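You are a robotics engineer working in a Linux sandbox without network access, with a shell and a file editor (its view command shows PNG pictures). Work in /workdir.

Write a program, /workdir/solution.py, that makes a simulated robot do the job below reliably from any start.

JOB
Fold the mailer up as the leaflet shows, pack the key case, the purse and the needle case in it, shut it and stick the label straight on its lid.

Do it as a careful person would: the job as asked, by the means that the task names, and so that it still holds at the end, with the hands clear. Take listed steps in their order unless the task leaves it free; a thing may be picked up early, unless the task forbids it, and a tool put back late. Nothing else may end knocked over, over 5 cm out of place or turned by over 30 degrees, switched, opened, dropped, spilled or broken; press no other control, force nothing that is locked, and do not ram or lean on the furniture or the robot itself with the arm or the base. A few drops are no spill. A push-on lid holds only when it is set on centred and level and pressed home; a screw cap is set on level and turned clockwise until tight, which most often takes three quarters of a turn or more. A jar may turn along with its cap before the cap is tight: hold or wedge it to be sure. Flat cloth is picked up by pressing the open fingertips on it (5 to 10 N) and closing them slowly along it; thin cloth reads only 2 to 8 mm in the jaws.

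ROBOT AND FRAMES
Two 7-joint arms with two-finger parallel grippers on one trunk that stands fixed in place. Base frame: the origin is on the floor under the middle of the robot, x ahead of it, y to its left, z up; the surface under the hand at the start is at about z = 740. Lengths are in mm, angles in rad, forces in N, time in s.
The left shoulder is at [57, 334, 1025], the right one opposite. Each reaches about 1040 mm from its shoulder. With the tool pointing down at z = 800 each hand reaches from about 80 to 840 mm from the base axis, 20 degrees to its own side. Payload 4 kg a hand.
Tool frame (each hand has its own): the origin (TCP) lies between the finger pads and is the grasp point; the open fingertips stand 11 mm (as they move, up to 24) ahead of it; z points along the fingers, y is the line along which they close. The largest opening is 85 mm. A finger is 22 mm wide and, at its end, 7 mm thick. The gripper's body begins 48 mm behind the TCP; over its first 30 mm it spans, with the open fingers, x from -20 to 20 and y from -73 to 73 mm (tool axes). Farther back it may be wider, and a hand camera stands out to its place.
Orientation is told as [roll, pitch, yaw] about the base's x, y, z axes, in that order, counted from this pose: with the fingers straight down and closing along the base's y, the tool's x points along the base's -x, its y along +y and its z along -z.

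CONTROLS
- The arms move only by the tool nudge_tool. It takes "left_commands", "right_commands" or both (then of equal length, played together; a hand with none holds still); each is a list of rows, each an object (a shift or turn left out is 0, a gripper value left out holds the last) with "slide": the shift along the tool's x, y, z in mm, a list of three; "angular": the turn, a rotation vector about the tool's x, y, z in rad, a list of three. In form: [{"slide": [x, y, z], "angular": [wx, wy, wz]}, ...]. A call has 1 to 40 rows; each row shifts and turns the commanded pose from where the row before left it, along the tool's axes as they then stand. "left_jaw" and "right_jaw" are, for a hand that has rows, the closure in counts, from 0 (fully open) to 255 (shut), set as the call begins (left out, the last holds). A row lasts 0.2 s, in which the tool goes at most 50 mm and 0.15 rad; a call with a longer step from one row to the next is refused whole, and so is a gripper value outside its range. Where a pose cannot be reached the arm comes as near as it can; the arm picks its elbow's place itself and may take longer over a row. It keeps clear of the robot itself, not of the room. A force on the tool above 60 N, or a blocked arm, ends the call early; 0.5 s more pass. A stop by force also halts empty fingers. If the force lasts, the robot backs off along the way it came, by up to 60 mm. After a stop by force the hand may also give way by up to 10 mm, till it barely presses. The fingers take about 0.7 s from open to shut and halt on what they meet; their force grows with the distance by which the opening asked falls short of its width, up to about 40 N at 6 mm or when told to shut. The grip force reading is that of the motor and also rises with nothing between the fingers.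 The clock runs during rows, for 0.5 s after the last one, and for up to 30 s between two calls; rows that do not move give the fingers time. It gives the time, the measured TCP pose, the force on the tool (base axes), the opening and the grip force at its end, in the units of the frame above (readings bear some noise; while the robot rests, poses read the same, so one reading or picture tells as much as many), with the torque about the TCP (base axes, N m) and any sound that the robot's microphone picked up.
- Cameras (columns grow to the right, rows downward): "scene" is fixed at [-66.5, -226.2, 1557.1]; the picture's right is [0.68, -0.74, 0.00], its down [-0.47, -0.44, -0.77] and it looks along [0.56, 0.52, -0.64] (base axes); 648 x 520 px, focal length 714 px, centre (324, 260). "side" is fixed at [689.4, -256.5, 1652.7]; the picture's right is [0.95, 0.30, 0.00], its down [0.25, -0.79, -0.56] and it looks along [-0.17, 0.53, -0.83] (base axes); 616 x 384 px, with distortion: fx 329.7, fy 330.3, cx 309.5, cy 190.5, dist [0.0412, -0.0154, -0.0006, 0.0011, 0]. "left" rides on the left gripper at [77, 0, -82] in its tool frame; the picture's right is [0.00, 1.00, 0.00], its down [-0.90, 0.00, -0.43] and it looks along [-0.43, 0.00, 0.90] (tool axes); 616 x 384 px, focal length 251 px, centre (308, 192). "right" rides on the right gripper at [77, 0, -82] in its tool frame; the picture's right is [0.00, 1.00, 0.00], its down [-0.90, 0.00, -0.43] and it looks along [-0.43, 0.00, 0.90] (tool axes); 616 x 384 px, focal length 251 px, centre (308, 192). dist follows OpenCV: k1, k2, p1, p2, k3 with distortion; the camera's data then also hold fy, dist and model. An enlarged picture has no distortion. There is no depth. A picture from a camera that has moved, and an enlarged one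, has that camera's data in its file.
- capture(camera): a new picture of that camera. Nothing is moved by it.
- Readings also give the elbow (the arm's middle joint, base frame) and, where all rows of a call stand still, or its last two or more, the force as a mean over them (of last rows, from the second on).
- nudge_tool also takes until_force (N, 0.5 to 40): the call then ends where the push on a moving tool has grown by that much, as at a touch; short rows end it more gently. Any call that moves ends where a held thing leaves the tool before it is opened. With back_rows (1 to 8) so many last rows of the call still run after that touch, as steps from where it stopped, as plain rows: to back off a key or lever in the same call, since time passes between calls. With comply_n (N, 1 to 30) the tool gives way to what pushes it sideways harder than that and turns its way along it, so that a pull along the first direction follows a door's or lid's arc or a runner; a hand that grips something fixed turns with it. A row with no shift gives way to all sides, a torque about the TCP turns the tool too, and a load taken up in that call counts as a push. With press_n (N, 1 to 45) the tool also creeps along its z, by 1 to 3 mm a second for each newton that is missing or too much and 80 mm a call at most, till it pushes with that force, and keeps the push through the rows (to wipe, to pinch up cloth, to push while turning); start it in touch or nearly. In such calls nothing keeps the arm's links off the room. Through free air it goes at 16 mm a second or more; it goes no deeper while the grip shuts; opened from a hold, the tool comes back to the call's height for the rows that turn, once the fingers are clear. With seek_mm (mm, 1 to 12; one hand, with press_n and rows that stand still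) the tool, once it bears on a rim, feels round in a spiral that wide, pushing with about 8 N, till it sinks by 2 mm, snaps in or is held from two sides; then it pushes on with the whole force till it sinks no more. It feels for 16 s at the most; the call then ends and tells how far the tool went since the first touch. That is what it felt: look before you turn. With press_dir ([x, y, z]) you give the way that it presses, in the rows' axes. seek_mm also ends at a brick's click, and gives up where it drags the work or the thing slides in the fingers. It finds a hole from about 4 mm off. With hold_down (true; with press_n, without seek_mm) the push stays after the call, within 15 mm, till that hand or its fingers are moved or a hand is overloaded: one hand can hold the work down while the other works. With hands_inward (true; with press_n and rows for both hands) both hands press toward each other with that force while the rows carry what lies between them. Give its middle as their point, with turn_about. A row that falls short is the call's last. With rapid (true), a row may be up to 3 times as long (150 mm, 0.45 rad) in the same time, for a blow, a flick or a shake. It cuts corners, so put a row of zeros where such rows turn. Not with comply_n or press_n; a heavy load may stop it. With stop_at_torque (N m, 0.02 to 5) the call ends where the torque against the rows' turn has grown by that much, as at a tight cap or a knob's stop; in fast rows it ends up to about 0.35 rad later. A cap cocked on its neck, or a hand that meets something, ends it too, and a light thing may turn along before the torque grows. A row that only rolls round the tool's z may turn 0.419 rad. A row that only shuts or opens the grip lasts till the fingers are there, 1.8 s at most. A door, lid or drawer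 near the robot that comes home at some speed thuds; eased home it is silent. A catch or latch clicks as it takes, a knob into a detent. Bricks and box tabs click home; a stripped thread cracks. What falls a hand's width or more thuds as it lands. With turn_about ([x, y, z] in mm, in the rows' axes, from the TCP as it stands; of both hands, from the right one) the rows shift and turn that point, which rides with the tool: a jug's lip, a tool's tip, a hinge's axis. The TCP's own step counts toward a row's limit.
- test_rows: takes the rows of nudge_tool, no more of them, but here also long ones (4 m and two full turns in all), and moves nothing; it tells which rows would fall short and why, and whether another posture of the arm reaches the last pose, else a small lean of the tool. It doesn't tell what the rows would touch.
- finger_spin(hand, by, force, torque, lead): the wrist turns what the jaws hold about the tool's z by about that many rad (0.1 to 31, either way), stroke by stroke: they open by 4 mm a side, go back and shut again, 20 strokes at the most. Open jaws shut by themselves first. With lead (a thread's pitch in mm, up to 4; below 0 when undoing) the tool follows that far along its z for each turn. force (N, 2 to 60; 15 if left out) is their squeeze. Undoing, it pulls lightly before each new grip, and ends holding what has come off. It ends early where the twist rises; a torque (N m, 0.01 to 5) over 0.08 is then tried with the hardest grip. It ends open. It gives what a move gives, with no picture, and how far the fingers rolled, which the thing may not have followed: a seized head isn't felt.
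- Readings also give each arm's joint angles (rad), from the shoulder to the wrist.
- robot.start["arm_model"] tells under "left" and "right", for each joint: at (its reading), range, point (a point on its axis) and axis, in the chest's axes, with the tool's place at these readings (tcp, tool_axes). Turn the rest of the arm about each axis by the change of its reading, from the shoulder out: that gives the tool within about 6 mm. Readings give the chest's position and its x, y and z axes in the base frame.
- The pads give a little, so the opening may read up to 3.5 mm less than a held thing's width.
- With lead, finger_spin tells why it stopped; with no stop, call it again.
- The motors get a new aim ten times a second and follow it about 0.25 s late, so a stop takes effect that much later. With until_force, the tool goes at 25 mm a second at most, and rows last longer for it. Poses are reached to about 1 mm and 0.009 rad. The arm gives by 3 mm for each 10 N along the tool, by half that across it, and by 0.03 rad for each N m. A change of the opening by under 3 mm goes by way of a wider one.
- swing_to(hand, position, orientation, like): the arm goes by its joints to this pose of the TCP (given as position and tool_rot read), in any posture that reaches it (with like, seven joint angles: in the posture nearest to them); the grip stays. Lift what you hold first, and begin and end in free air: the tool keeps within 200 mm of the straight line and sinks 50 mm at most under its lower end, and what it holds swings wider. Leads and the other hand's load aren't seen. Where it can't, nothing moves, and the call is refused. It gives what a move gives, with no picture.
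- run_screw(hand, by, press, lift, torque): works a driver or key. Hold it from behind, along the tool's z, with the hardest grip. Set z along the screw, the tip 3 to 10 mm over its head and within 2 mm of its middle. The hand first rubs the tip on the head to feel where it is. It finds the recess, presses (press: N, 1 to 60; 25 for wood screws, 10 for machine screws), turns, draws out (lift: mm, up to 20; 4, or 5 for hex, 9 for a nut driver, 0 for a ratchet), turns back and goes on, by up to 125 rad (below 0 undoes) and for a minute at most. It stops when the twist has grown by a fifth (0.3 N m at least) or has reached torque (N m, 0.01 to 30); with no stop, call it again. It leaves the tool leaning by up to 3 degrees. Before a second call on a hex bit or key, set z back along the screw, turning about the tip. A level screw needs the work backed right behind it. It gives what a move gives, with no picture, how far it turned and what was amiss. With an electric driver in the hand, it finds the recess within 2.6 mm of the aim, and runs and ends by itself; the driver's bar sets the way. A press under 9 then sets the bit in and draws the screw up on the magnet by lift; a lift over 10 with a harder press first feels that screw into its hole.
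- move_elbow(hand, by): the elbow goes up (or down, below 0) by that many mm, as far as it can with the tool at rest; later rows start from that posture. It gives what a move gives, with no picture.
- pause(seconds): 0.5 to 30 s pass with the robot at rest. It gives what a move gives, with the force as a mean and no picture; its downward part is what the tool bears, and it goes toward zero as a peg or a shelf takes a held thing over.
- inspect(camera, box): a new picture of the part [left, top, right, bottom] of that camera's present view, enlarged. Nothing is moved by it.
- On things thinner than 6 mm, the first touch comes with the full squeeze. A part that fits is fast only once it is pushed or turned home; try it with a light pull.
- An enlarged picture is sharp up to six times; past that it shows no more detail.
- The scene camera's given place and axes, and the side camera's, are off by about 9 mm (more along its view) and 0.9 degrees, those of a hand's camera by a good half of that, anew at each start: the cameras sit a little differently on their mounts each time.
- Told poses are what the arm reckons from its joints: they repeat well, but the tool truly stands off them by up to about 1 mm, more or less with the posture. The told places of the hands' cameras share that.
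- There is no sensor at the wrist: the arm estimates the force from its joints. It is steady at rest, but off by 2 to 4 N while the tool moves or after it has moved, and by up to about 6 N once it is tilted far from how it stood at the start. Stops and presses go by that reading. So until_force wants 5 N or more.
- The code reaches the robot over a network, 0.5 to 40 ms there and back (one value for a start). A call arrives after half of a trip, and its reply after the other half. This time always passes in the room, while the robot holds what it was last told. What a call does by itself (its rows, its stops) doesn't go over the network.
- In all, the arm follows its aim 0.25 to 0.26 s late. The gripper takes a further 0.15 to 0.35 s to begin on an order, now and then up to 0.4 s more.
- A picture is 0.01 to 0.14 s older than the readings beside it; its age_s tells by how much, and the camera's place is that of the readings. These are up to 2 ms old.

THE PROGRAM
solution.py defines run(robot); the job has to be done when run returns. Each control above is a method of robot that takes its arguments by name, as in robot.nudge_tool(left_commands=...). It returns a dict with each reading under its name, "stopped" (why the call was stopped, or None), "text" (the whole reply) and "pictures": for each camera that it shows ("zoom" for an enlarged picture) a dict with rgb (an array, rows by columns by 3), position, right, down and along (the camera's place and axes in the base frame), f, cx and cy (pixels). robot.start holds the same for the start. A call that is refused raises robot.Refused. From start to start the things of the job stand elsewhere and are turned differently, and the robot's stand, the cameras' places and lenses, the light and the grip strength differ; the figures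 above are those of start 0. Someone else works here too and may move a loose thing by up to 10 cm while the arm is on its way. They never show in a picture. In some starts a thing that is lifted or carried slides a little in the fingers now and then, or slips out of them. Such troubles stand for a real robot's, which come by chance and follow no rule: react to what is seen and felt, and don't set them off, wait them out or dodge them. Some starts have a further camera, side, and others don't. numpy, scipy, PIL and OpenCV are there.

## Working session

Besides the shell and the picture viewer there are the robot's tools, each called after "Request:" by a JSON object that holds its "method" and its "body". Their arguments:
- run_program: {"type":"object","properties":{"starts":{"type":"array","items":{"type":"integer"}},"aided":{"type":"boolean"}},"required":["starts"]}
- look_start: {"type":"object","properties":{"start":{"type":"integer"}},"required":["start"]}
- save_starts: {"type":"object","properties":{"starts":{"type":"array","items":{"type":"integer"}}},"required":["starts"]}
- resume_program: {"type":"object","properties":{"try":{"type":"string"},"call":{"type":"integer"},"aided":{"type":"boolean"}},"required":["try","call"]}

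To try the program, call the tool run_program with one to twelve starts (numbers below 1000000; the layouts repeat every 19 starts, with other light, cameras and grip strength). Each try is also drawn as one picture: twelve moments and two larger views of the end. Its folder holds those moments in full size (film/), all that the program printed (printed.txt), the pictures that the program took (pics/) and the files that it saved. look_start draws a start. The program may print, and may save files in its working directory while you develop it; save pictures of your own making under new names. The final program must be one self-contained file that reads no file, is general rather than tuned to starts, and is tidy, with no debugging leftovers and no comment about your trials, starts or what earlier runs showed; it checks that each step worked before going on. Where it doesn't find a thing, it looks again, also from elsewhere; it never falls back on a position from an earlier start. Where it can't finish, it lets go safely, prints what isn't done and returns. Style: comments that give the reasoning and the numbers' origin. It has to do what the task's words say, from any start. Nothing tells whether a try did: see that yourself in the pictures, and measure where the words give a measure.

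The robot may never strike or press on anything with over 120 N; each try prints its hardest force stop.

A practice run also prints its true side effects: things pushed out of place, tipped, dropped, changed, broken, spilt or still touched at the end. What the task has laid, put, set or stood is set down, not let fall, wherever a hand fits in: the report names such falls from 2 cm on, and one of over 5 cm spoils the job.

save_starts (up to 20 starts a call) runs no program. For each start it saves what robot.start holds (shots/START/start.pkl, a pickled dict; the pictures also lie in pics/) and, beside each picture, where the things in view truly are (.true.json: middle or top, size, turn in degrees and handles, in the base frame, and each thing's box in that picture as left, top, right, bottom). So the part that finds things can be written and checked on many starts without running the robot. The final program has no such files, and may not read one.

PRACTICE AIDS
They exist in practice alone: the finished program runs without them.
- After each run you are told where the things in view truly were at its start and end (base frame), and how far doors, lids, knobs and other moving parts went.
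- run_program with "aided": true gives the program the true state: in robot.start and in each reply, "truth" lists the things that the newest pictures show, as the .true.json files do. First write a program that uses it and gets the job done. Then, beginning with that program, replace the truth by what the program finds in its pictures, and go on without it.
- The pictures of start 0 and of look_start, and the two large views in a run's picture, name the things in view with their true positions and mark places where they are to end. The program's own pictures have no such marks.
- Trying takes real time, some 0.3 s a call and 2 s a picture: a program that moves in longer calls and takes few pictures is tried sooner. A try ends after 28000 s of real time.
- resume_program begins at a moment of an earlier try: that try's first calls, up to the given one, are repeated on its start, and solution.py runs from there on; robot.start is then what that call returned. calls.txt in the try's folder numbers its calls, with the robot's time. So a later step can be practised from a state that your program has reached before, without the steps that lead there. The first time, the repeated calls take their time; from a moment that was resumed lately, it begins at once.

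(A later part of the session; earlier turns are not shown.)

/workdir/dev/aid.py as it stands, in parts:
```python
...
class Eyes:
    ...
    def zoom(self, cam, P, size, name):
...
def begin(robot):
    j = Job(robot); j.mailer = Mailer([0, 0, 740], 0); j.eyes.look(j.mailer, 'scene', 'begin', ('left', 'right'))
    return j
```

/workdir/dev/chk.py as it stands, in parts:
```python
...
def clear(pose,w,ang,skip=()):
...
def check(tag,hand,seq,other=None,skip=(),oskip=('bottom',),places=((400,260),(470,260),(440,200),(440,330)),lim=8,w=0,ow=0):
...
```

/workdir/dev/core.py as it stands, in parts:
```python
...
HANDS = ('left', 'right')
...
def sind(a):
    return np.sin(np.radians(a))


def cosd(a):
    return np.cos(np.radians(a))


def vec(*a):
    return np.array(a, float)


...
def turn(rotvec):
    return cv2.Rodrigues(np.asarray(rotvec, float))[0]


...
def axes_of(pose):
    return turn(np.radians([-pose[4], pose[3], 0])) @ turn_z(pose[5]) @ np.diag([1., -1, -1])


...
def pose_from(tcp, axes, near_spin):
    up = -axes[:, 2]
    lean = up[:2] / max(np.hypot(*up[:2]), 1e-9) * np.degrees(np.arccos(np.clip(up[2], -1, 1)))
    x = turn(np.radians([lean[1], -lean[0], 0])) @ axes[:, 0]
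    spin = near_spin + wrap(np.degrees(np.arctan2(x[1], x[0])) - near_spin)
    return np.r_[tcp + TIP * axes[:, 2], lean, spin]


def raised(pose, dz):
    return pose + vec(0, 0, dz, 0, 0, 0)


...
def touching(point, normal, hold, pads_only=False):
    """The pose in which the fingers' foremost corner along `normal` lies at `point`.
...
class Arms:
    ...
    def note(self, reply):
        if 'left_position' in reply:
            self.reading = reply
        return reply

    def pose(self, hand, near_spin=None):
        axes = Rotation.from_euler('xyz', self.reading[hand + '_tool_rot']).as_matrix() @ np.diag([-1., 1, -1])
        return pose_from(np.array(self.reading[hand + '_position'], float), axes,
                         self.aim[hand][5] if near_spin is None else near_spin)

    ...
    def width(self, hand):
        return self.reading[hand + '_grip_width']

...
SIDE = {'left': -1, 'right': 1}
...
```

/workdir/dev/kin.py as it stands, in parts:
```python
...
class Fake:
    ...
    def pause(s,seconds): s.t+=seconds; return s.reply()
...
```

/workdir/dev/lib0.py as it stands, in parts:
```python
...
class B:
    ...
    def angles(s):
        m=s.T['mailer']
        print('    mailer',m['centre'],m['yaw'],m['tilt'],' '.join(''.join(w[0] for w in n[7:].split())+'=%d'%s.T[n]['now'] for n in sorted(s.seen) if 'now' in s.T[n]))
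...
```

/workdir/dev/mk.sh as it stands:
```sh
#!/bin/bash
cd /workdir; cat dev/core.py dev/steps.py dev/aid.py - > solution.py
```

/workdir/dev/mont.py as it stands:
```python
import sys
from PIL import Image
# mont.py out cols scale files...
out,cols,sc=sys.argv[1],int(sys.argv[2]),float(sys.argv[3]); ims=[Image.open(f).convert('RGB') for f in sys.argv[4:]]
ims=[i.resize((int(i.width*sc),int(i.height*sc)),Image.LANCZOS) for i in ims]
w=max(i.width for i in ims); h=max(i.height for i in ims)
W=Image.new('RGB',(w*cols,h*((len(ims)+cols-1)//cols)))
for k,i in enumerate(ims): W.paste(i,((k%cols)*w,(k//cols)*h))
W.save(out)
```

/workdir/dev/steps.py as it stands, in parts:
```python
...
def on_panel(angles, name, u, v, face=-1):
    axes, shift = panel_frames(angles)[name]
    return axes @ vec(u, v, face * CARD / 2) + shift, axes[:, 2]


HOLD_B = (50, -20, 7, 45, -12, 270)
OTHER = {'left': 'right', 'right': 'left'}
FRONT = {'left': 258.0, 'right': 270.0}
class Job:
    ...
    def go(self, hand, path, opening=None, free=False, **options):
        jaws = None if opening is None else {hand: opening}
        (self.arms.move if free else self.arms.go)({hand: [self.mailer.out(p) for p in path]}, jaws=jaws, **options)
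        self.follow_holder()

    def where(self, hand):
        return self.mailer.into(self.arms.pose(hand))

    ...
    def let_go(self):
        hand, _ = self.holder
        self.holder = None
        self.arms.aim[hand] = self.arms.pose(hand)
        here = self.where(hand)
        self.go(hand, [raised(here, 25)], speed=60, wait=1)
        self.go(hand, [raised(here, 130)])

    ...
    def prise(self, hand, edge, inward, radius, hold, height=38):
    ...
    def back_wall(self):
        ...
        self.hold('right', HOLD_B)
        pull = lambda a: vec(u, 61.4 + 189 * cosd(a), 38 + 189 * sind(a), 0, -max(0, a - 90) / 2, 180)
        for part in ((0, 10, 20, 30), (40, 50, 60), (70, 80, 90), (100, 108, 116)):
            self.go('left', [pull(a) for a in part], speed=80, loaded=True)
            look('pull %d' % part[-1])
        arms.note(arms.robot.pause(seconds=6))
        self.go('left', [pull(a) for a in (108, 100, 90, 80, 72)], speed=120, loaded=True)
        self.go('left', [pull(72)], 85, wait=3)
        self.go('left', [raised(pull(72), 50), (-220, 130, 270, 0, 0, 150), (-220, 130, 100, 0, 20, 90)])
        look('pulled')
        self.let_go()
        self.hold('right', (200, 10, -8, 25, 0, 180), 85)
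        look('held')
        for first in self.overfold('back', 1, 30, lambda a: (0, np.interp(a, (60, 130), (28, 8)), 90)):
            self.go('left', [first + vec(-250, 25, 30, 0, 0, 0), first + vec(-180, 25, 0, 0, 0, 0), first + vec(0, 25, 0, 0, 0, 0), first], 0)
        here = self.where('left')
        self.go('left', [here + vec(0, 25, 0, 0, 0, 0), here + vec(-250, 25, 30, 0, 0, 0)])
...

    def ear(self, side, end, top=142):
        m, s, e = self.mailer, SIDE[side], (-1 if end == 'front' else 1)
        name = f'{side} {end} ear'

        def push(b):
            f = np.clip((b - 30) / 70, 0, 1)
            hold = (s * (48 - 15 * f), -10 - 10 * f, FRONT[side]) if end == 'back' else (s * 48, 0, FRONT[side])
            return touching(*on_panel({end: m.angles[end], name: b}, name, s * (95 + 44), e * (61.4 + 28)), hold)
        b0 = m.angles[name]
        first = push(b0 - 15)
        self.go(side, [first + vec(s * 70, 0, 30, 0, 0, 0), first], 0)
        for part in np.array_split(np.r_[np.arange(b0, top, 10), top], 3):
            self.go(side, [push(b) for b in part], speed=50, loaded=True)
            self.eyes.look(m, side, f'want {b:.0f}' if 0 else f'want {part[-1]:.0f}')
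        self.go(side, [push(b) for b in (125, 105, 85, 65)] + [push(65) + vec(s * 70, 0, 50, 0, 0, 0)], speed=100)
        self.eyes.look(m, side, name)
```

Request:
{"method": "resume_program", "body": {"try": "019_start12", "call": 102, "aided": true}}

```text
start 12: the program crashed; ended at 289 s after 52 calls; force stops 1, the hardest at 60 N; side effects: or box right inner is still touched; or box left dust is still touched; picture: runs/026_start12/film.png
truly, at the start (base frame, mm): mailer middle [516.0, 251.0, 741.0], turned -89.0 degrees; key case middle [454.0, 633.0, 748.0], turned 70.0 degrees; mailer inside top [520.0, 251.0, 743.0], turned -89.0 degrees; purse middle [682.0, 603.0, 749.0], turned 159.0 degrees; needle case middle [645.0, 478.0, 748.0], turned 106.0 degrees; label middle [651.0, 0.0, 815.0], turned -75.0 degrees; mailer right front ear middle [425.0, 126.0, 741.0], turned to -0.0 degrees (shut 90.0, open 0.0); mailer left inner wall middle [511.0, 459.0, 741.0], turned to 0.0 degrees (shut 90.0, open 0.0); mailer right wall top middle [521.0, 80.0, 741.0], turned to 0.0 degrees (shut 90.0, open 0.0); mailer right inner wall middle [521.0, 43.0, 741.0], turned to 0.0 degrees (shut 90.0, open 0.0); mailer right outer wall middle [520.0, 118.0, 741.0], turned to 0.0 degrees (shut 90.0, open 0.0); mailer left wall top middle [512.0, 421.0, 741.0], turned to 0.0 degrees (shut 90.0, open 0.0); mailer front wall middle [421.0, 248.0, 741.0], turned to 0.0 degrees (shut 90.0, open 0.0); mailer left outer wall middle [513.0, 384.0, 741.0], turned to 0.0 degrees (shut 90.0, open 0.0); mailer left front ear middle [419.0, 371.0, 741.0], turned to -0.0 degrees (shut 90.0, open 0.0); mailer left back ear middle [608.0, 375.0, 741.0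], turned to 0.0 degrees (shut 90.0, open 0.0)
truly, at the end (base frame, mm): mailer middle [472.0, 230.0, 741.0], turned -104.0 degrees; key case middle [454.0, 633.0, 748.0], turned 70.0 degrees; mailer inside top [476.0, 229.0, 743.0], turned -104.0 degrees; purse middle [682.0, 603.0, 749.0], turned 159.0 degrees; needle case middle [645.0, 478.0, 748.0], turned 106.0 degrees; label middle [651.0, 0.0, 815.0], turned -75.0 degrees; mailer right wall top middle [430.0, 64.0, 742.0], turned to -0.6 degrees (shut 90.0, open 0.0); mailer left lid wing middle [623.0, 308.0, 853.0], turned to 1.5 degrees (shut 90.0, open 0.0); mailer right inner wall middle [421.0, 28.0, 741.0], turned to 0.6 degrees (shut 90.0, open 0.0); mailer right outer wall middle [440.0, 101.0, 742.0], turned to 0.0 degrees (shut 90.0, open 0.0); mailer right back ear middle [518.0, 92.0, 770.0], turned to 1.4 degrees (shut 90.0, open 0.0); mailer left back ear middle [579.0, 329.0, 770.0], turned to 0.2 degrees (shut 90.0, open 0.0); mailer lid middle [596.0, 198.0, 852.0], turned to 0.9 degrees (shut 90.0, open 0.0); mailer right front ear middle [375.0, 129.0, 774.0], turned to -12.6 degrees (shut 90.0, open 0.0); mailer back wall middle [549.0, 210.0, 771.0], turned to 58.9 degrees (shut 90.0, open 0.0); mailer right lid wing middle [568.0, 89.0, 853.0], turned to 0.4 degrees (shut 90.0, open 0.0)
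truly, parts that move: mailer right front ear turns from 90 (shut) to 0 (open) degrees: -0 at the start, -12.6 to -0 on the way, -12.6 at the end; mailer left inner wall turns from 90 (shut) to 0 (open) degrees: 0 at the start, 0 to 0 on the way, -0 at the end; mailer right wall top turns from 90 (shut) to 0 (open) degrees: 0 at the start, -0.7 to 0 on the way, -0.6 at the end; mailer right inner wall turns from 90 (shut) to 0 (open) degrees: 0 at the start, -0.1 to 0.6 on the way, 0.6 at the end; mailer right outer wall turns from 90 (shut) to 0 (open) degrees: 0 at the start, 0 to 0.1 on the way, 0 at the end; mailer left wall top turns from 90 (shut) to 0 (open) degrees: 0 at the start, 0 to 0 on the way, -0 at the end; mailer front wall turns from 90 (shut) to 0 (open) degrees: 0 at the start, 0 to 87.4 on the way, 87.3 at the end; mailer left outer wall turns from 90 (shut) to 0 (open) degrees: 0 at the start, 0 to 0 on the way, 0 at the end
begin       t205 c[455 261] y-91 p [ -26 -111  137] F [1 2 0] front=87 lfe=-13 rfe=-13
held        t214 c[459 264] y-91 p [  0 320  30] F [2 1 1] 
prise [14.1 12.5 10.2] 6.6
prised      t225 c[459 264] y-91 p [  0 335  27] F [2 2 2] flap=15
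hooked      t236 c[459 265] y-91 p [  1 235  33] F [0 6 1] flap=66
2.7
pinched     t238 c[459 265] y-91 p [  0 250  38] F [-1  2  1] flap=90
pull 30     t252 c[460 266] y-91 p [  1 224 131] F [-1  4 -1] back=21 lid=13 flap=56
pull 60     t255 c[460 267] y-91 p [  1 156 201] F [-1  5  1] back=53 lid=11 flap=27
pull 90     t257 c[461 267] y-91 p [  1  59 227] F [-2  3  4] back=84 lid=9 flap=-3
pull 116    t260 c[461 267] y-91 p [  0 -24 209] F [-4 -1 10] back=106 lid=12 flap=-15
pulled      t277 c[462 267] y-92 p [-223  127  100] F [ 1  1 -1] back=54
held        t286 c[461 267] y-91 p [-221  131  100] F [ 0  0 -1] 
   STOP stopped in row 10 (right hand): the force on the tool passed its limit at 60 N (the readings are from after th
Traceback (most recent call last):
  File "solution.py", line 473, in run
    j.back_wall()
    ~~~~~~~~~~~^^
  File "solution.py", line 402, in back_wall
    self.go('left', [first + vec(-250, 25, 30, 0, 0, 0), first + vec(-180, 25, 0, 0, 0, 0), first + vec(0, 25, 0, 0, 0, 0), first], 0)
    ~~~~~~~^^^^^^^^^^^^^^^^^^^^^^^^^^^^^^^^^^^^^^^^^^^^^^^^^^^^^^^^^^^^^^^^^^^^^^^^^^^^^^^^^^^^^^^^^^^^^^^^^^^^^^^^^^^^^^^^^^^^^^^^^^^
  File "solution.py", line 275, in go
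    (self.arms.move if free else self.arms.go)({hand: [self.mailer.out(p) for p in path]}, jaws=jaws, **options)
    ~~~~~~~~~~~~~~~~~~~~~~~~~~~~~~~~~~~~~~~~~~^^^^^^^^^^^^^^^^^^^^^^^^^^^^^^^^^^^^^^^^^^^^^^^^^^^^^^^^^^^^^^^^^^
  File "solution.py", line 171, in go
    raise Failed('a move was stopped: ' + stopped[:90])
<run_path>.Failed: a move was stopped: stopped in row 10 (right hand): the force on the tool passed its limit at 60 N (the readin
```

```bash
cd /workdir; cat > tmp/c1.py <<'EOF'
import sys; sys.path[:0]=['/workdir/dev']
from chk import *
exec(open('dev/steps.py').read())
A={'front':88,'back':55}
H=np.array((205,10,-8,25,0,180.))
u=30
hold=lambda a:(0,np.interp(a,(80,135),(28,6)),90)
def push(a):
    return touching(*on_panel({'back': a}, 'back', u, 61.4 + 55), hold(a))
P=((400,260),(470,260),(440,200),(440,330),(460,300))
check('in','left',[((0,120,270,0,0,180),A),((u,275,250,0,0,90),A),((u,275,40,0,0,90),A),((u,230,35,0,12,90),A),((u,200,35,0,20,90),A)],other=H,ow=85,oskip=('right inner',),places=P,lim=15)
check('push','left',[(push(a),{'front':88,'back':a}) for a in range(85,150,5)],other=H,ow=85,skip=('back',),oskip=('right inner',),places=P,lim=15)
for v,l,z in ((200,20,35),(170,26,40),(140,30,45),(110,30,50),(90,30,52)):
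    p=np.array((u,v,z,0,l,90.))
    for b in range(50,110):
        c=clear(p,0,{'back':b,'lid':0.55*max(0,b-55)})
        d=min(c.get(n,(99,))[0] for n in('back','lid','flap'))
        if d>0 and b>=55: print(v,l,'back',b,'lid',0.55*(b-55),{n:c[n][1] for n in('back','lid','flap') if n in c and c[n][0]<4}); break
for a in (70,80,90,100): print(a,push(a).round())
EOF
python3 tmp/c1.py
```

```text
in -> flap:3(backbox@4.0) | REACH left (470, 260) @0.9..1.2 10mm J[4] | REACH left (460, 300) @1.0..1.0 3mm J[4]
push -> lid:-1(backbox@0.0) flap:5(backbox@0.0)
200 20 back 55 lid 0.0 {'flap': 'backbox'}
170 26 back 57 lid 1.1 {'flap': 'backbox'}
140 30 back 61 lid 3.3000000000000003 {'lid': 'backbox', 'flap': 'backbox'}
110 30 back 68 lid 7.15 {'lid': 'backbox', 'flap': 'backbox'}
90 30 back 73 lid 9.9 {'back': 'pad', 'lid': 'backbox'}
70 [30. 91. 48.  0. 28. 90.]
80 [30. 82. 50.  0. 28. 90.]
90 [30. 73. 52.  0. 24. 90.]
100 [30. 64. 52.  0. 20. 90.]
```

```bash
cd /workdir; python3 - <<'EOF'
s=open('dev/steps.py').read()
a=s.index("        self.go('left', [raised(pull(72), 50)"); b=s.index("    def ear(")
s=s[:a]+'''        self.go('left', [raised(pull(72), 40), (30, 255, 245, 0, -12, 90)])
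        look('pulled')
        self.back_over()

    def back_over(self):
        m = self.mailer
        look = lambda t: self.eyes.look(m, 'left', t, ('right', 'scene'))
        self.let_go()
        self.hold('right', (205, 10, -8, 25, 0, 180), 85)
        look('held')
        u = 30
        push = lambda a: touching(*on_panel({'back': a}, 'back', u, 61.4 + 55), (0, np.interp(a, (80, 135), (28, 6)), 90))
        self.go('left', [(u, 275, 160, 0, -3, 90), (u, 275, 40, 0, 0, 90), (u, 230, 35, 0, 12, 90), (u, 200, 35, 0, 20, 90)], 0)
        self.go('left', [(u, 170, 40, 0, 26, 90), (u, 140, 45, 0, 30, 90), push(75)], speed=80)
        look('75')
        self.go('left', [push(a) for a in (85, 95, 105, 115)], speed=50, loaded=True)
        look('115')
        self.go('left', [push(a) for a in (125, 133, 140, 147)], speed=50, loaded=True)
        self.arms.note(self.arms.robot.pause(seconds=8))
        look('147')
        self.go('left', [push(a) for a in (130, 115, 100, 85, 75)] + [(u, 160, 60, 0, 5, 90)], speed=100)
        self.go('left', [(u, 180, 230, 0, 0, 90)])
        look('back done')
        self.let_go()

'''+s[b:]
open('dev/steps.py','w').write(s)
EOF
grep -n "pause" runs/026_start12/calls.txt; sed -n '140,154p' runs/026_start12/calls.txt
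dev/mk.sh <<'EOF'
def run(robot):
    j=begin(robot); m=j.mailer
    j.holder='right',j.arms.pose('right')[:2]
    j.arms.aim['right']=j.arms.pose('right',180); j.arms.aim['left']=j.arms.pose('left',90)
    j.go('left', [raised(j.where('left'), 40), (30, 255, 245, 0, -12, 90)])
    j.back_over()
    j.eyes.zoom('scene',j.mailer.centre+[0,0,60],500,'a')
EOF
```

```text
47:47 70.5 s pause
52:52 85.2 s pause
57:57 120.1 s pause
61:61 152.4 s pause
91:91 186.3 s pause
96:96 199.5 s pause
142:142 266.5 s pause
140 259.7 s capture
141 259.8 s capture
142 266.5 s pause
143 269.1 s nudge_tool
144 272.8 s nudge_tool
145 277.1 s nudge_tool
146 277.1 s capture
147 277.3 s capture
148 278.7 s nudge_tool
149 280.1 s nudge_tool
150 284.4 s nudge_tool
151 285.8 s nudge_tool
152 285.8 s capture
153 285.9 s capture
154 288.6 s nudge_tool
```

Request:
{"method": "resume_program", "body": {"try": "026_start12", "call": 144, "aided": true}}

```text
start 12: the program ran to its end; ended at 312 s after 34 calls; force stops 0; side effects: none; picture: runs/027_start12/film.png
truly, at the start (base frame, mm): mailer middle [516.0, 251.0, 741.0], turned -89.0 degrees; key case middle [454.0, 633.0, 748.0], turned 70.0 degrees; mailer inside top [520.0, 251.0, 743.0], turned -89.0 degrees; purse middle [682.0, 603.0, 749.0], turned 159.0 degrees; needle case middle [645.0, 478.0, 748.0], turned 106.0 degrees; label middle [651.0, 0.0, 815.0], turned -75.0 degrees; mailer right front ear middle [425.0, 126.0, 741.0], turned to -0.0 degrees (shut 90.0, open 0.0); mailer left inner wall middle [511.0, 459.0, 741.0], turned to 0.0 degrees (shut 90.0, open 0.0); mailer right wall top middle [521.0, 80.0, 741.0], turned to 0.0 degrees (shut 90.0, open 0.0); mailer right inner wall middle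 [521.0, 43.0, 741.0], turned to 0.0 degrees (shut 90.0, open 0.0); mailer right outer wall middle [520.0, 118.0, 741.0], turned to 0.0 degrees (shut 90.0, open 0.0); mailer left wall top middle [512.0, 421.0, 741.0], turned to 0.0 degrees (shut 90.0, open 0.0); mailer front wall middle [421.0, 248.0, 741.0], turned to 0.0 degrees (shut 90.0, open 0.0); mailer left outer wall middle [513.0, 384.0, 741.0], turned to 0.0 degrees (shut 90.0, open 0.0); mailer left front ear middle [419.0, 371.0, 741.0], turned to -0.0 degrees (shut 90.0, open 0.0); mailer left back ear middle [608.0, 375.0, 741.0], turned to 0.0 degrees (shut 90.0, open 0.0)
truly, at the end (base frame, mm): mailer middle [460.0, 267.0, 741.0], turned -91.0 degrees; key case middle [454.0, 633.0, 748.0], turned 70.0 degrees; mailer inside top [464.0, 267.0, 743.0], turned -91.0 degrees; purse middle [682.0, 603.0, 749.0], turned 159.0 degrees; needle case middle [645.0, 478.0, 748.0], turned 106.0 degrees; label middle [651.0, 0.0, 815.0], turned -75.0 degrees; mailer tuck flap middle [546.0, 265.0, 959.0], turned to 9.7 degrees (shut 90.0, open 0.0); mailer right lid wing middle [537.0, 152.0, 870.0], turned to 0.4 degrees (shut 90.0, open 0.0); mailer right inner wall middle [456.0, 59.0, 742.0], turned to 0.4 degrees (shut 90.0, open 0.0); mailer right wall top middle [457.0, 96.0, 742.0], turned to -0.4 degrees (shut 90.0, open 0.0); mailer right back ear middle [524.0, 143.0, 774.0], turned to -0.3 degrees (shut 90.0, open 0.0); mailer lid middle [540.0, 265.0, 869.0], turned to 0.9 degrees (shut 90.0, open 0.0); mailer right front ear middle [389.0, 147.0, 774.0], turned to -12.6 degrees (shut 90.0, open 0.0); mailer right outer wall middle [457.0, 134.0, 742.0], turned to 0.0 degrees (shut 90.0, open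 0.0); mailer left lid wing middle [542.0, 378.0, 870.0], turned to 0.3 degrees (shut 90.0, open 0.0); mailer back wall middle [527.0, 266.0, 776.0], turned to 81.6 degrees (shut 90.0, open 0.0)
truly, parts that move: mailer right front ear turns from 90 (shut) to 0 (open) degrees: -0 at the start, -12.6 to -0 on the way, -12.6 at the end; mailer left inner wall turns from 90 (shut) to 0 (open) degrees: 0 at the start, 0 to 0 on the way, 0 at the end; mailer right wall top turns from 90 (shut) to 0 (open) degrees: 0 at the start, -0.5 to 0 on the way, -0.4 at the end; mailer right inner wall turns from 90 (shut) to 0 (open) degrees: 0 at the start, -0.1 to 0.5 on the way, 0.4 at the end; mailer right outer wall turns from 90 (shut) to 0 (open) degrees: 0 at the start, -0.1 to 0.1 on the way, 0 at the end; mailer left wall top turns from 90 (shut) to 0 (open) degrees: 0 at the start, 0 to 0 on the way, 0 at the end; mailer front wall turns from 90 (shut) to 0 (open) degrees: 0 at the start, 0 to 87.4 on the way, 87.3 at the end; mailer left outer wall turns from 90 (shut) to 0 (open) degrees: 0 at the start, 0 to 0 on the way, 0 at the end
begin       t273 c[461 267] y-92 p [ -2 119 216] F [1 1 1] front=87 back=63 lid=2 flap=11 rfe=-13
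held        t285 c[461 267] y-91 p [ 34 255 246] F [ 1 -1  0] back=54
75          t290 c[461 267] y-91 p [29 87 49] F [ 0  1 -2] back=79
115         t293 c[460 267] y-91 p [30 52 50] F [-1  5  0] back=112
147         t304 c[460 267] y-91 p [31 31 35] F [0 5 5] back=142 lbe=-12 rbe=-12
back done   t308 c[460 267] y-91 p [ 29 180 231] F [1 1 2] back=82 rbe=-0
```

View /workdir/runs/027_start12/a.png

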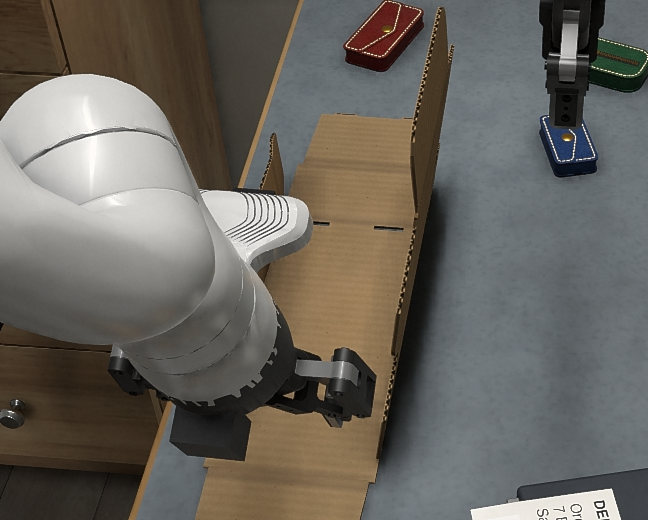

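```bash
cd /workdir; tail -16 runs/027_start12/calls.txt
```

```text
163 293.4 s capture
164 293.6 s capture
165 295.4 s nudge_tool
166 303.9 s pause
167 303.9 s capture
168 304.1 s capture
169 304.3 s capture
170 306.8 s nudge_tool
171 308.4 s nudge_tool
172 308.4 s capture
173 308.6 s capture
174 308.7 s capture
175 310.2 s nudge_tool
176 311.6 s nudge_tool
177 311.6 s capture
178 311.7 s inspect
```

```bash
cd /workdir; python3 - <<'EOF'
s=open('dev/steps.py').read()
a=s.index("    def ear(")
s=s[:a]+'''    def ear(self, side, end, top=150):
        m, s, e = self.mailer, SIDE[side], (-1 if end == 'front' else 1)
        name = f'{side} {end} ear'
        look = lambda t: self.eyes.look(m, side, t, (OTHER[side],))
        wall = m.angles[end]

        def push(b):
            f = np.clip((b - 30) / 70, 0, 1)
            hold = (s * (48 - 15 * f), -10 - 10 * f, FRONT[side]) if end == 'back' else (s * 48, 0, FRONT[side])
            return touching(*on_panel({end: wall, name: b}, name, s * (95 + 44), e * (61.4 + 28)), hold)
        b0 = m.angles[name]
        first = push(b0) + vec(0, e * 20, 0, 0, 0, 0)
        away = first + vec(s * 80, 0, 40, 0, 0, 0)
        self.go(side, [raised(away, 100), away, first], 0)
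        for part in np.array_split(np.r_[np.arange(b0, top, 10), top], 3):
            self.go(side, [push(b) for b in part], speed=50, loaded=True)
            look(f'want {part[-1]:.0f}')
        self.arms.note(self.arms.robot.pause(seconds=7))
        self.go(side, [push(b) for b in (125, 105, 85, 65)] + [push(65) + vec(s * 70, 0, 50, 0, 0, 0)], speed=100)
        look(name)

    def ears(self, side):
        s, other = SIDE[side], OTHER[side]
        self.hold(other, (-s * 15, -5, 7, -s * 30, 0, FRONT[other]))
        self.ear(side, 'back')
        self.ear(side, 'front')
        self.let_go()
'''
open('dev/steps.py','w').write(s)
EOF
cat > tmp/c1.py <<'EOF'
import sys; sys.path[:0]=['/workdir/dev']
from chk import *
exec(open('dev/steps.py').read())
P=((400,260),(470,260),(440,200),(440,330),(460,300))
for side in HANDS:
  s=SIDE[side]; H=np.array((-s * 15, -5, 7, -s * 30, 0, FRONT[OTHER[side]]))
  for end,e in (('back',1),('front',-1)):
    name=f'{side} {end} ear'; A={'front':87,'back':83,'flap':10}
    if end=='front': A[f'{side} back ear']=88
    def push(b):
        f = np.clip((b - 30) / 70, 0, 1)
        hold = (s * (48 - 15 * f), -10 - 10 * f, FRONT[side]) if end == 'back' else (s * 48, 0, FRONT[side])
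        return touching(*on_panel({end: A[end], name: b}, name, s * (95 + 44), e * (61.4 + 28)), hold)
    first=push(0)+vec(0,e*20,0,0,0,0); away=first+vec(s*80,0,40,0,0,0)
    check(name,side,[(raised(away,100),A),(away,A),(first,A)]+[(push(b),{**A,name:b}) for b in range(0,151,10)]+[(push(65),{**A,name:88}),(push(65)+vec(s*70,0,50,0,0,0),{**A,name:88})][1:][:0],other=H,skip=(name,),places=P,lim=8)
EOF
python3 tmp/c1.py
```

```text
left back ear -> left back ear:7(link1@3.0)
left front ear -> left front ear:7(link2@18.0)
right back ear -> ok
right front ear -> ok
```

```bash
cd /workdir; dev/mk.sh <<'EOF'
def run(robot):
    j=begin(robot); m=j.mailer
    m.angles['front']=87
    j.arms.aim['right']=j.arms.pose('right',180); j.arms.aim['left']=j.arms.pose('left',90)
    j.go('left',[(-200,180,240,0,0,90),(-260,60,200,-20,0,258)])
    j.ears('left')
    j.eyes.zoom('scene',m.centre+[0,0,60],500,'a')
    j.go('right',[(260,0,200,20,0,270)])
    j.ears('right')
    j.eyes.zoom('scene',m.centre+[0,0,60],500,'b')
EOF
```

```text
(no output)
```

Request:
{"method": "resume_program", "body": {"try": "027_start12", "call": 176, "aided": true}}

```text
start 12: the program ran to its end; ended at 416 s after 72 calls; force stops 0; side effects: none; picture: runs/028_start12/film.png
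truly, at the start (base frame, mm): mailer middle [516.0, 251.0, 741.0], turned -89.0 degrees; key case middle [454.0, 633.0, 748.0], turned 70.0 degrees; mailer inside top [520.0, 251.0, 743.0], turned -89.0 degrees; purse middle [682.0, 603.0, 749.0], turned 159.0 degrees; needle case middle [645.0, 478.0, 748.0], turned 106.0 degrees; label middle [651.0, 0.0, 815.0], turned -75.0 degrees; mailer right front ear middle [425.0, 126.0, 741.0], turned to -0.0 degrees (shut 90.0, open 0.0); mailer left inner wall middle [511.0, 459.0, 741.0], turned to 0.0 degrees (shut 90.0, open 0.0); mailer right wall top middle [521.0, 80.0, 741.0], turned to 0.0 degrees (shut 90.0, open 0.0); mailer right inner wall middle [521.0, 43.0, 741.0], turned to 0.0 degrees (shut 90.0, open 0.0); mailer right outer wall middle [520.0, 118.0, 741.0], turned to 0.0 degrees (shut 90.0, open 0.0); mailer left wall top middle [512.0, 421.0, 741.0], turned to 0.0 degrees (shut 90.0, open 0.0); mailer front wall middle [421.0, 248.0, 741.0], turned to 0.0 degrees (shut 90.0, open 0.0); mailer left outer wall middle [513.0, 384.0, 741.0], turned to 0.0 degrees (shut 90.0, open 0.0); mailer left front ear middle [419.0, 371.0, 741.0], turned to -0.0 degrees (shut 90.0, open 0.0); mailer left back ear middle [608.0, 375.0, 741.0], turned to 0.0 degrees (shut 90.0, open 0.0)
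truly, at the end (base frame, mm): mailer middle [475.0, 270.0, 741.0], turned -94.0 degrees; key case middle [454.0, 633.0, 748.0], turned 70.0 degrees; mailer inside top [479.0, 270.0, 743.0], turned -94.0 degrees; purse middle [682.0, 603.0, 749.0], turned 159.0 degrees; needle case middle [645.0, 478.0, 748.0], turned 106.0 degrees; label middle [651.0, 0.0, 815.0], turned -75.0 degrees; mailer lid middle [553.0, 264.0, 869.0], turned to 0.0 degrees (shut 90.0, open 0.0); mailer right inner wall middle [460.0, 63.0, 742.0], turned to 0.3 degrees (shut 90.0, open 0.0); mailer right wall top middle [462.0, 100.0, 741.0], turned to -0.0 degrees (shut 90.0, open 0.0); mailer tuck flap middle [560.0, 264.0, 959.0], turned to 9.4 degrees (shut 90.0, open 0.0); mailer left lid wing middle [562.0, 377.0, 870.0], turned to 0.3 degrees (shut 90.0, open 0.0); mailer right outer wall middle [465.0, 138.0, 742.0], turned to 0.0 degrees (shut 90.0, open 0.0); mailer right front ear middle [426.0, 179.0, 780.0], turned to 91.5 degrees (shut 90.0, open 0.0); mailer front wall middle [406.0, 275.0, 775.0], turned to 77.8 degrees (shut 90.0, open 0.0); mailer left front ear middle [439.0, 378.0, 779.0], turned to 69.0 degrees (shut 90.0, open 0.0); mailer left back ear middle [521.0, 366.0, 778.0], turned to 81.6 degrees (shut 90.0, open 0.0)
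truly, parts that move: mailer right front ear turns from 90 (shut) to 0 (open) degrees: -0 at the start, -12.6 to 154.3 on the way, 91.5 at the end; mailer left inner wall turns from 90 (shut) to 0 (open) degrees: 0 at the start, 0 to 0 on the way, -0 at the end; mailer right wall top turns from 90 (shut) to 0 (open) degrees: 0 at the start, -0.5 to 0 on the way, -0 at the end; mailer right inner wall turns from 90 (shut) to 0 (open) degrees: 0 at the start, -0.1 to 0.5 on the way, 0.3 at the end; mailer right outer wall turns from 90 (shut) to 0 (open) degrees: 0 at the start, -0.1 to 0.3 on the way, 0 at the end; mailer left wall top turns from 90 (shut) to 0 (open) degrees: 0 at the start, 0 to 0.2 on the way, 0.2 at the end; mailer front wall turns from 90 (shut) to 0 (open) degrees: 0 at the start, 0 to 94.3 on the way, 77.8 at the end; mailer left outer wall turns from 90 (shut) to 0 (open) degrees: 0 at the start, 0 to 0.2 on the way, 0 at the end
begin       t312 c[460 267] y-91 p [ 29 181 230] F [0 3 1] back=82 flap=10 rfe=-13
want 50     t329 c[461 269] y-91 p [-131   40   27] F [-3  4  1] front=87 back=90 lfe=-13 lbe=48
want 100    t331 c[461 269] y-91 p [-96  21  26] F [-2  4  4] back=88 lbe=100
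want 150    t333 c[462 269] y-91 p [-61  33  27] F [-3  4  2] back=78 lbe=147
left back ear t343 c[462 270] y-91 p [-192   31   78] F [-2  3  3] back=76 lbe=86
want 37     t348 c[462 270] y-92 p [-138  -49   25] F [-5 -2  4] front=94 lfe=29
want 97     t351 c[463 270] y-92 p [-96 -19  25] F [-3  2  1] front=91 lfe=96
want 150    t353 c[463 270] y-92 p [-64 -29  28] F [-4  4  0] front=83 lfe=145
left front ear t363 c[463 270] y-92 p [-194  -28   75] F [-4  3  0] front=81 lfe=86
want 50     t378 c[472 267] y-94 p [130  39  30] F [ 0  1 -1] front=72 back=92 lfe=74 lbe=82 rbe=48
want 110    t380 c[474 270] y-94 p [103  27  29] F [16  2  1] rbe=90
want 150    t382 c[475 271] y-94 p [64 35 27] F [ 2 -2 -2] rbe=158
right back ear t392 c[475 271] y-94 p [195  34  80] F [-1  1 -1] rbe=106
want 38     t398 c[475 271] y-94 p [140 -55  31] F [-1 -3 -2] front=82 lfe=66 rfe=30
want 98     t400 c[475 271] y-94 p [ 98 -29  37] F [ 1 -1 -2] rfe=94
want 150    t403 c[475 271] y-94 p [ 64 -39  31] F [-1  0  0] front=79 rfe=154
right front ear t413 c[475 271] y-94 p [194 -37  85] F [-1 -1 -1] front=78 lfe=68 rfe=92
```

```bash
cd /workdir; ls runs/028_start12 | grep v1; python3 dev/mont.py tmp/m.png 2 1 runs/028_start12/a.png runs/028_start12/b.png runs/028_start12/v10*_left.png runs/028_start12/v10*_right.png
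```

```text
v10_want_110_left.png
v10_want_110_right.png
v11_want_150_left.png
v11_want_150_right.png
v12_right_back_ear_left.png
v12_right_back_ear_right.png
v13_want_38_left.png
v13_want_38_right.png
v14_want_98_left.png
v14_want_98_right.png
v15_want_150_left.png
v15_want_150_right.png
v16_right_front_ear_left.png
v16_right_front_ear_right.png
```

View /workdir/tmp/m.png

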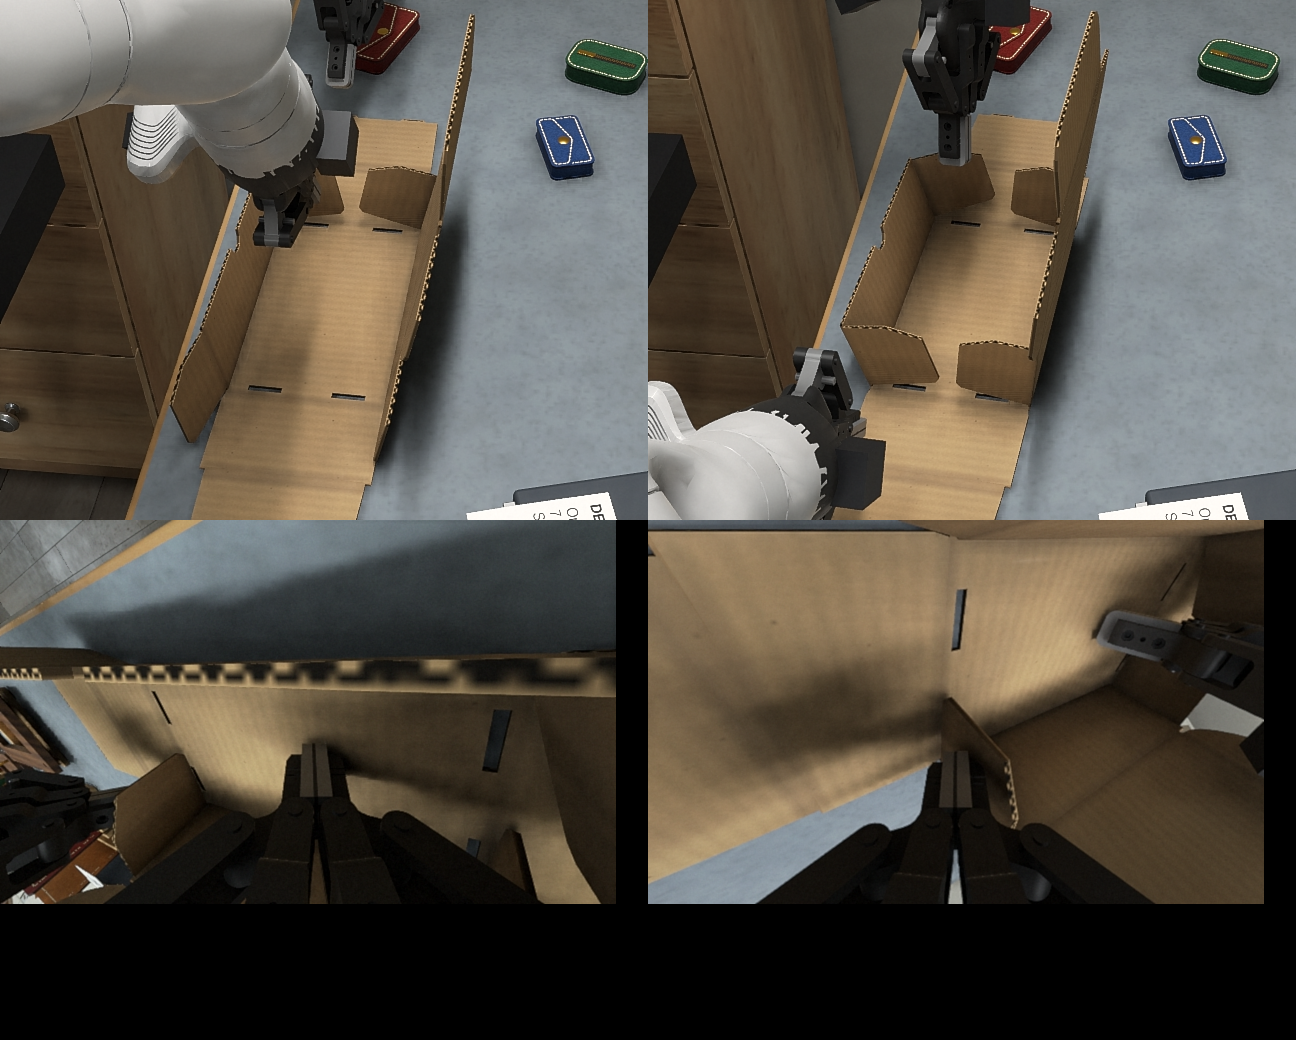

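```bash
cd /workdir; python3 - <<'EOF'
s=open('dev/steps.py').read()
s=s.replace("e * (61.4 + 28)), hold)","e * (61.4 + 17)), hold)")
s=s.replace("(-s * 15, -5, 7, -s * 30, 0, FRONT[other])","(-s * 25, -5, 2, -s * 10, 0, FRONT[other])")
s=s.replace("HOLD_B = ",'''def leaning(sideways, forward, spin=90):
    axes = turn([0, np.radians(sideways), 0]) @ turn([np.radians(forward), 0, 0]) @ axes_of(vec(0, 0, 0, 0, 0, spin))
    return pose_from(np.zeros(3), axes, spin)[3:]


def finger_at(point, opening, hold, toward):
    axes = axes_of(np.r_[0, 0, 0, hold])
    side = np.sign(axes[:, 1] @ toward)
    return np.r_[point - axes @ vec(0, side * opening / 2, -13 * (opening / 85) ** 2.2), hold]


def hook_path(s, v, steps):
    return [finger_at(vec(s * (98.2 + r * cosd(a)), v, 1.5 + r * sind(a)), 70, leaning(s * 45, 0), (s, 0, 0)) for r, a in steps]


def roll_pose(s, curl, opening):
    lean = np.interp(curl, (45, 90, 120, 155), (50, 30, 15, 0))
    crease = vec(98.2 - 6.8 * sind(curl / 2), 70.6 + 6.8 * cosd(curl / 2)) + 1.5 * vec(cosd(curl), sind(curl))
    u = 100.2 - opening * cosd(lean)
    z = crease[1] + (crease[0] - u) * cosd(curl) / sind(curl) if curl < 160 else 29
    return finger_at(vec(s * u, 0, max(z, 29)), opening, leaning(s * lean, np.interp(lean, (15, 45), (20, 5))), (-s, 0, 0))


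HOLD_B = ''',1)
s+='''
    def side_wall(self, side, v=0):
        m, s, arms = self.mailer, SIDE[side], self.arms
        look = lambda t: self.eyes.look(m, side, t, (OTHER[side], 'scene'))
        self.go(side, [(s * 255, v, 130, 0, 0, 90)], 0)
        look('before')
        self.prise(side, (s * 242, v), (-s, 0), 72, (0, 0, 90), 50)
        look('prised')
        enter = hook_path(s, v, [(152, 1.8), (134, 2.2)])
        self.go(side, [raised(enter[0], 30), enter[0]], 70, speed=100)
        self.go(side, [enter[1]] + hook_path(s, v, [(130, 10), (128, 20), (126, 35)]), speed=50, loaded=True)
        look('hooked')
        self.go(side, hook_path(s, v, [(112, 45), (100, 58), (100, 70), (100, 80), (100, 89)]), speed=60, loaded=True, wait=10)
        look('outer up')
        self.go(side, hook_path(s, v, [(100, 75), (100, 60), (105, 40), (165, 33), (200, 20)]), speed=120)
        look('outer free')
        self.roll(side)

    def roll(self, side):
        m, s, arms = self.mailer, SIDE[side], self.arms
        look = lambda t: self.eyes.look(m, side, t, (OTHER[side], 'scene'))
        under = lambda r, a: finger_at(vec(s * (98.2 + r * cosd(a)), 0, 1.5 + r * sind(a)), 55, leaning(s * 50, 0), (-s, 0, 0))
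        self.go(side, [under(165, 22), under(110, 33)], 55)
        self.go(side, [under(105, a) for a in (45, 60, 75, 88)], speed=70, loaded=True)
        look('under')
        for part in ((45, 55, 65), (75, 85, 95), (105, 115, 123, 130)):
            self.go(side, [roll_pose(s, c, 55) for c in part], speed=40, spin_rate=25, loaded=True)
            look('curl %d' % part[-1])
        for c, w in ((143, 42), (155, 30), (170, 18), (180, 10)):
            self.go(side, [roll_pose(s, c, w)], w if w > 10 else 0, speed=12, spin_rate=10, loaded=True, wait=2)
            look('curl %d w%.1f' % (c, arms.width(side)))
        self.go(side, [roll_pose(s, 180, 10)], 24, wait=2)
        look('open')
        self.go(side, [raised(roll_pose(s, 180, 10), 90)], speed=80)
        look('done')
'''
open('dev/steps.py','w').write(s)
EOF
cat > tmp/c1.py <<'EOF'
import sys; sys.path[:0]=['/workdir/dev']
from chk import *
exec(open('dev/steps.py').read())
P=((400,260),(470,260),(440,200),(440,330),(460,300))
for side in HANDS:
    s=SIDE[side]; o=OTHER[side]; H=np.array((-s * 25, -5, 2, -s * 10, 0, FRONT[o]))
    A={'front':85,'back':85,'flap':10,**{f'{a} {b} ear':88 for a in HANDS for b in('front','back')},f'{o} outer':90,f'{o} top':90,f'{o} inner':90}
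    C=lambda a,c:{**A,f'{side} outer':a,f'{side} top':c/2,f'{side} inner':c/2}
    sk=tuple(f'{side} {n}' for n in('outer','top','inner'))
    st=[(152,1.8),(134,2.2),(130,10),(128,20),(126,35),(112,45),(100,58),(100,70),(100,80),(100,89)]
    check(side+' hook',side,[(p,C(max(0,a-6),12),70) for p,(r,a) in zip(hook_path(s,0,st),st)],other=H,skip=sk,places=P,lim=8)
    under = lambda r, a: finger_at(vec(s * (98.2 + r * cosd(a)), 0, 1.5 + r * sind(a)), 55, leaning(s * 50, 0), (-s, 0, 0))
    check(side+' under',side,[(under(165,22),C(45,8),55),(under(110,33),C(45,8),55)]+[(under(105,a),C(min(90,a),15),55) for a in(45,60,75,88)],other=H,skip=sk,places=P,lim=8)
    cw=[(c,55) for c in(45,55,65,75,85,95,105,115,123,130)]+[(143,42),(155,30),(170,18),(180,10)]
    check(side+' roll',side,[(roll_pose(s,c,w),C(90,c),w) for c,w in cw]+[(raised(roll_pose(s,180,10),90),C(90,180),24)],other=H,skip=sk,places=P,lim=8)
    if s>0:
        print(under(105,88).round())
        for c,w in cw: print(c,w,roll_pose(s,c,w).round(), {k:round(v[0],1) for k,v in clear(roll_pose(s,c,w),w,C(90,c)).items() if k in sk})
EOF
python3 tmp/c1.py
```

```text
left hook -> left inner:5(link1@5.0) O:right outer:2(link2@9.0) O:right top:-3(link2@0.0) O:right inner:-3(link2@0.0) O:right front ear:6(link2@9.0)
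left under -> left inner:6(link1@2.0) O:right outer:2(link2@5.0) O:right top:-3(link2@0.0) O:right inner:-3(link2@0.0) O:right front ear:6(link2@5.0)
left roll -> left outer:-1(link1@11.0) left top:-1(link1@13.0) left inner:-1(link1@13.0) left front ear:1(pad@5.0) left back ear:2(pad@13.0) left wing:0(camera@2.0) O:left inner:6(link2@3.0) O:right outer:2(link2@14.0) O:right top:-3(link2@0.0) O:right inner:-3(link2@0.0) O:right front ear:6(link2@14.0) hands:-7(@9.0) | REACH left (400, 260) @10.0..13.1 5mm J[4, 7]
right hook -> right inner:5(link1@5.0) O:left outer:0(link2@0.0) O:left top:-4(link2@0.0) O:left inner:-4(link2@0.0)
right under -> right inner:6(link1@2.0) O:left outer:0(link2@0.0) O:left top:-4(link2@0.0) O:left inner:-4(link2@0.0)
right roll -> right outer:-1(link1@11.0) right top:-1(link1@13.0) right inner:-1(link1@13.0) right front ear:1(pad@5.0) right back ear:2(pad@13.0) right wing:0(camera@2.0) O:left outer:0(link2@0.0) O:left top:-4(link2@0.0) O:left inner:-4(link2@0.0) O:right inner:7(link2@3.0) hands:-7(@9.0)
[116.  -0.  82.  50.  -0.  90.]
45 55 [79.  0. 85. 50. -6. 88.] {'right outer': np.float64(0.1), 'right top': np.float64(2.1), 'right inner': np.float64(-0.8)}
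55 55 [77.  0. 79. 45. -6. 88.] {'right outer': np.float64(0.1), 'right top': np.float64(5.6), 'right inner': np.float64(-0.3)}
65 55 [76.  1. 73. 41. -8. 87.] {'right outer': np.float64(0.3), 'right top': np.float64(8.0), 'right inner': np.float64(-0.9)}
75 55 [ 75.   1.  67.  36. -10.  87.] {'right outer': np.float64(1.0), 'right top': np.float64(9.5), 'right inner': np.float64(-1.2)}
85 55 [ 74.   1.  62.  32. -12.  87.] {'right outer': np.float64(0.3), 'right top': np.float64(10.5), 'right inner': np.float64(-0.6)}
95 55 [ 74.   1.  56.  27. -14.  87.] {'right outer': np.float64(-0.3), 'right top': np.float64(10.9), 'right inner': np.float64(-0.9)}
105 55 [ 73.   1.  50.  22. -17.  87.] {'right outer': np.float64(-0.4), 'right top': np.float64(10.7), 'right inner': np.float64(-0.9)}
115 55 [ 73.   2.  42.  17. -19.  87.] {'right outer': np.float64(-0.2), 'right top': np.float64(10.1), 'right inner': np.float64(-1.5)}
123 55 [ 72.   2.  35.  13. -20.  88.] {'right outer': np.float64(0.1), 'right top': np.float64(9.3), 'right inner': np.float64(-1.6)}
130 55 [ 72.   2.  27.  10. -20.  88.] {'right outer': np.float64(0.4), 'right top': np.float64(7.5), 'right inner': np.float64(-1.2)}
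143 42 [ 79.   1.  26.   5. -20.  89.] {'right outer': np.float64(0.4), 'right top': np.float64(3.3), 'right inner': np.float64(-1.0)}
155 30 [ 85.   0.  29.  -0. -20.  90.] {'right outer': np.float64(-0.6), 'right top': np.float64(-0.4), 'right inner': np.float64(-1.3)}
170 18 [ 91.   0.  29.  -0. -20.  90.] {'right outer': np.float64(-0.5), 'right top': np.float64(-0.6), 'right inner': np.float64(-0.1)}
180 10 [ 95.   0.  29.  -0. -20.  90.] {'right outer': np.float64(-0.5), 'right top': np.float64(-1.4), 'right inner': np.float64(-1.4)}
```

```bash
cd /workdir; python3 - <<'EOF'
s=open('dev/steps.py').read()
s=s.replace("(-s * 25, -5, 2, -s * 10, 0, FRONT[other])","HOLD_IN[other]")
s=s.replace("HOLD_B = ","HOLD_IN = {'left': (-42, -6, 3, -15, 0, 180), 'right': (42, -6, 3, 15, 0, 0)}\nHOLD_B = ",1)
s=s.replace("np.interp(lean, (15, 45), (20, 5))","np.interp(lean, (30, 50), (20, 8))").replace("if curl < 160 else 29","if curl < 160 else 0").replace("max(z, 29)","max(z, 33)")
s=s.replace("((143, 42), (155, 30), (170, 18), (180, 10))","((141, 42), (153, 30), (168, 18), (180, 10))")
open('dev/steps.py','w').write(s)
EOF
sed -i 's/H=np.array((-s \* 25, -5, 2, -s \* 10, 0, FRONT\[o\]))/H=np.array(HOLD_IN[o],float)/; s/if s>0:/if 0:/; s/(400,260)/(420,260)/' tmp/c1.py
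cat >> tmp/c1.py <<'EOF'
for side in HANDS:
  s=SIDE[side]; H=np.array(HOLD_IN[OTHER[side]],float)
  for end,e in (('back',1),('front',-1)):
    name=f'{side} {end} ear'; A={'front':87,'back':87,'flap':10,**{f'{OTHER[side]} {b} ear':92 for b in('front','back')}}
    if end=='front': A[f'{side} back ear']=88
    def push(b):
        f = np.clip((b - 30) / 70, 0, 1)
        hold = (s * (48 - 15 * f), -10 - 10 * f, FRONT[side]) if end == 'back' else (s * 48, 0, FRONT[side])
        return touching(*on_panel({end: A[end], name: b}, name, s * (95 + 44), e * (61.4 + 17)), hold)
    first=push(0)+vec(0,e*20,0,0,0,0); away=first+vec(s*80,0,40,0,0,0)
    check(name,side,[(raised(away,100),A),(away,A),(first,A)]+[(push(b),{**A,name:b}) for b in range(0,151,10)],other=H,skip=(name,),places=P,lim=7)
EOF
python3 tmp/c1.py
```

```text
left hook -> left inner:5(link1@5.0) O:front:7(link2@9.0)
left under -> left inner:6(link1@2.0) O:front:7(link2@5.0)
left roll -> left outer:1(link1@13.0) left top:0(link1@13.0) left inner:0(link1@13.0) left front ear:0(pad@3.0) left back ear:2(pad@13.0) O:front:7(link2@14.0)
right hook -> right inner:5(link1@5.0) O:front:7(link2@9.0)
right under -> right inner:6(link1@2.0) O:front:7(link2@5.0)
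right roll -> right outer:1(link1@13.0) right top:0(link1@13.0) right inner:0(link1@13.0) right front ear:0(pad@4.0) right back ear:2(pad@13.0) O:front:7(link2@14.0)
left back ear -> O:front:5(link2@18.0) left back ear:4(link1@3.0) left outer:-1(pad@12.0) left front ear:3(camera@18.0) bottom:1(pad@13.0)
left front ear -> O:front:5(link2@18.0) left front ear:5(link1@18.0) left outer:4(pad@7.0) bottom:6(pad@13.0)
right back ear -> O:front:5(link2@18.0) right back ear:4(link1@3.0) right outer:-1(pad@13.0) bottom:-1(pad@13.0)
right front ear -> O:front:5(link2@18.0) right front ear:5(link1@3.0) right outer:6(backing@4.0)
```

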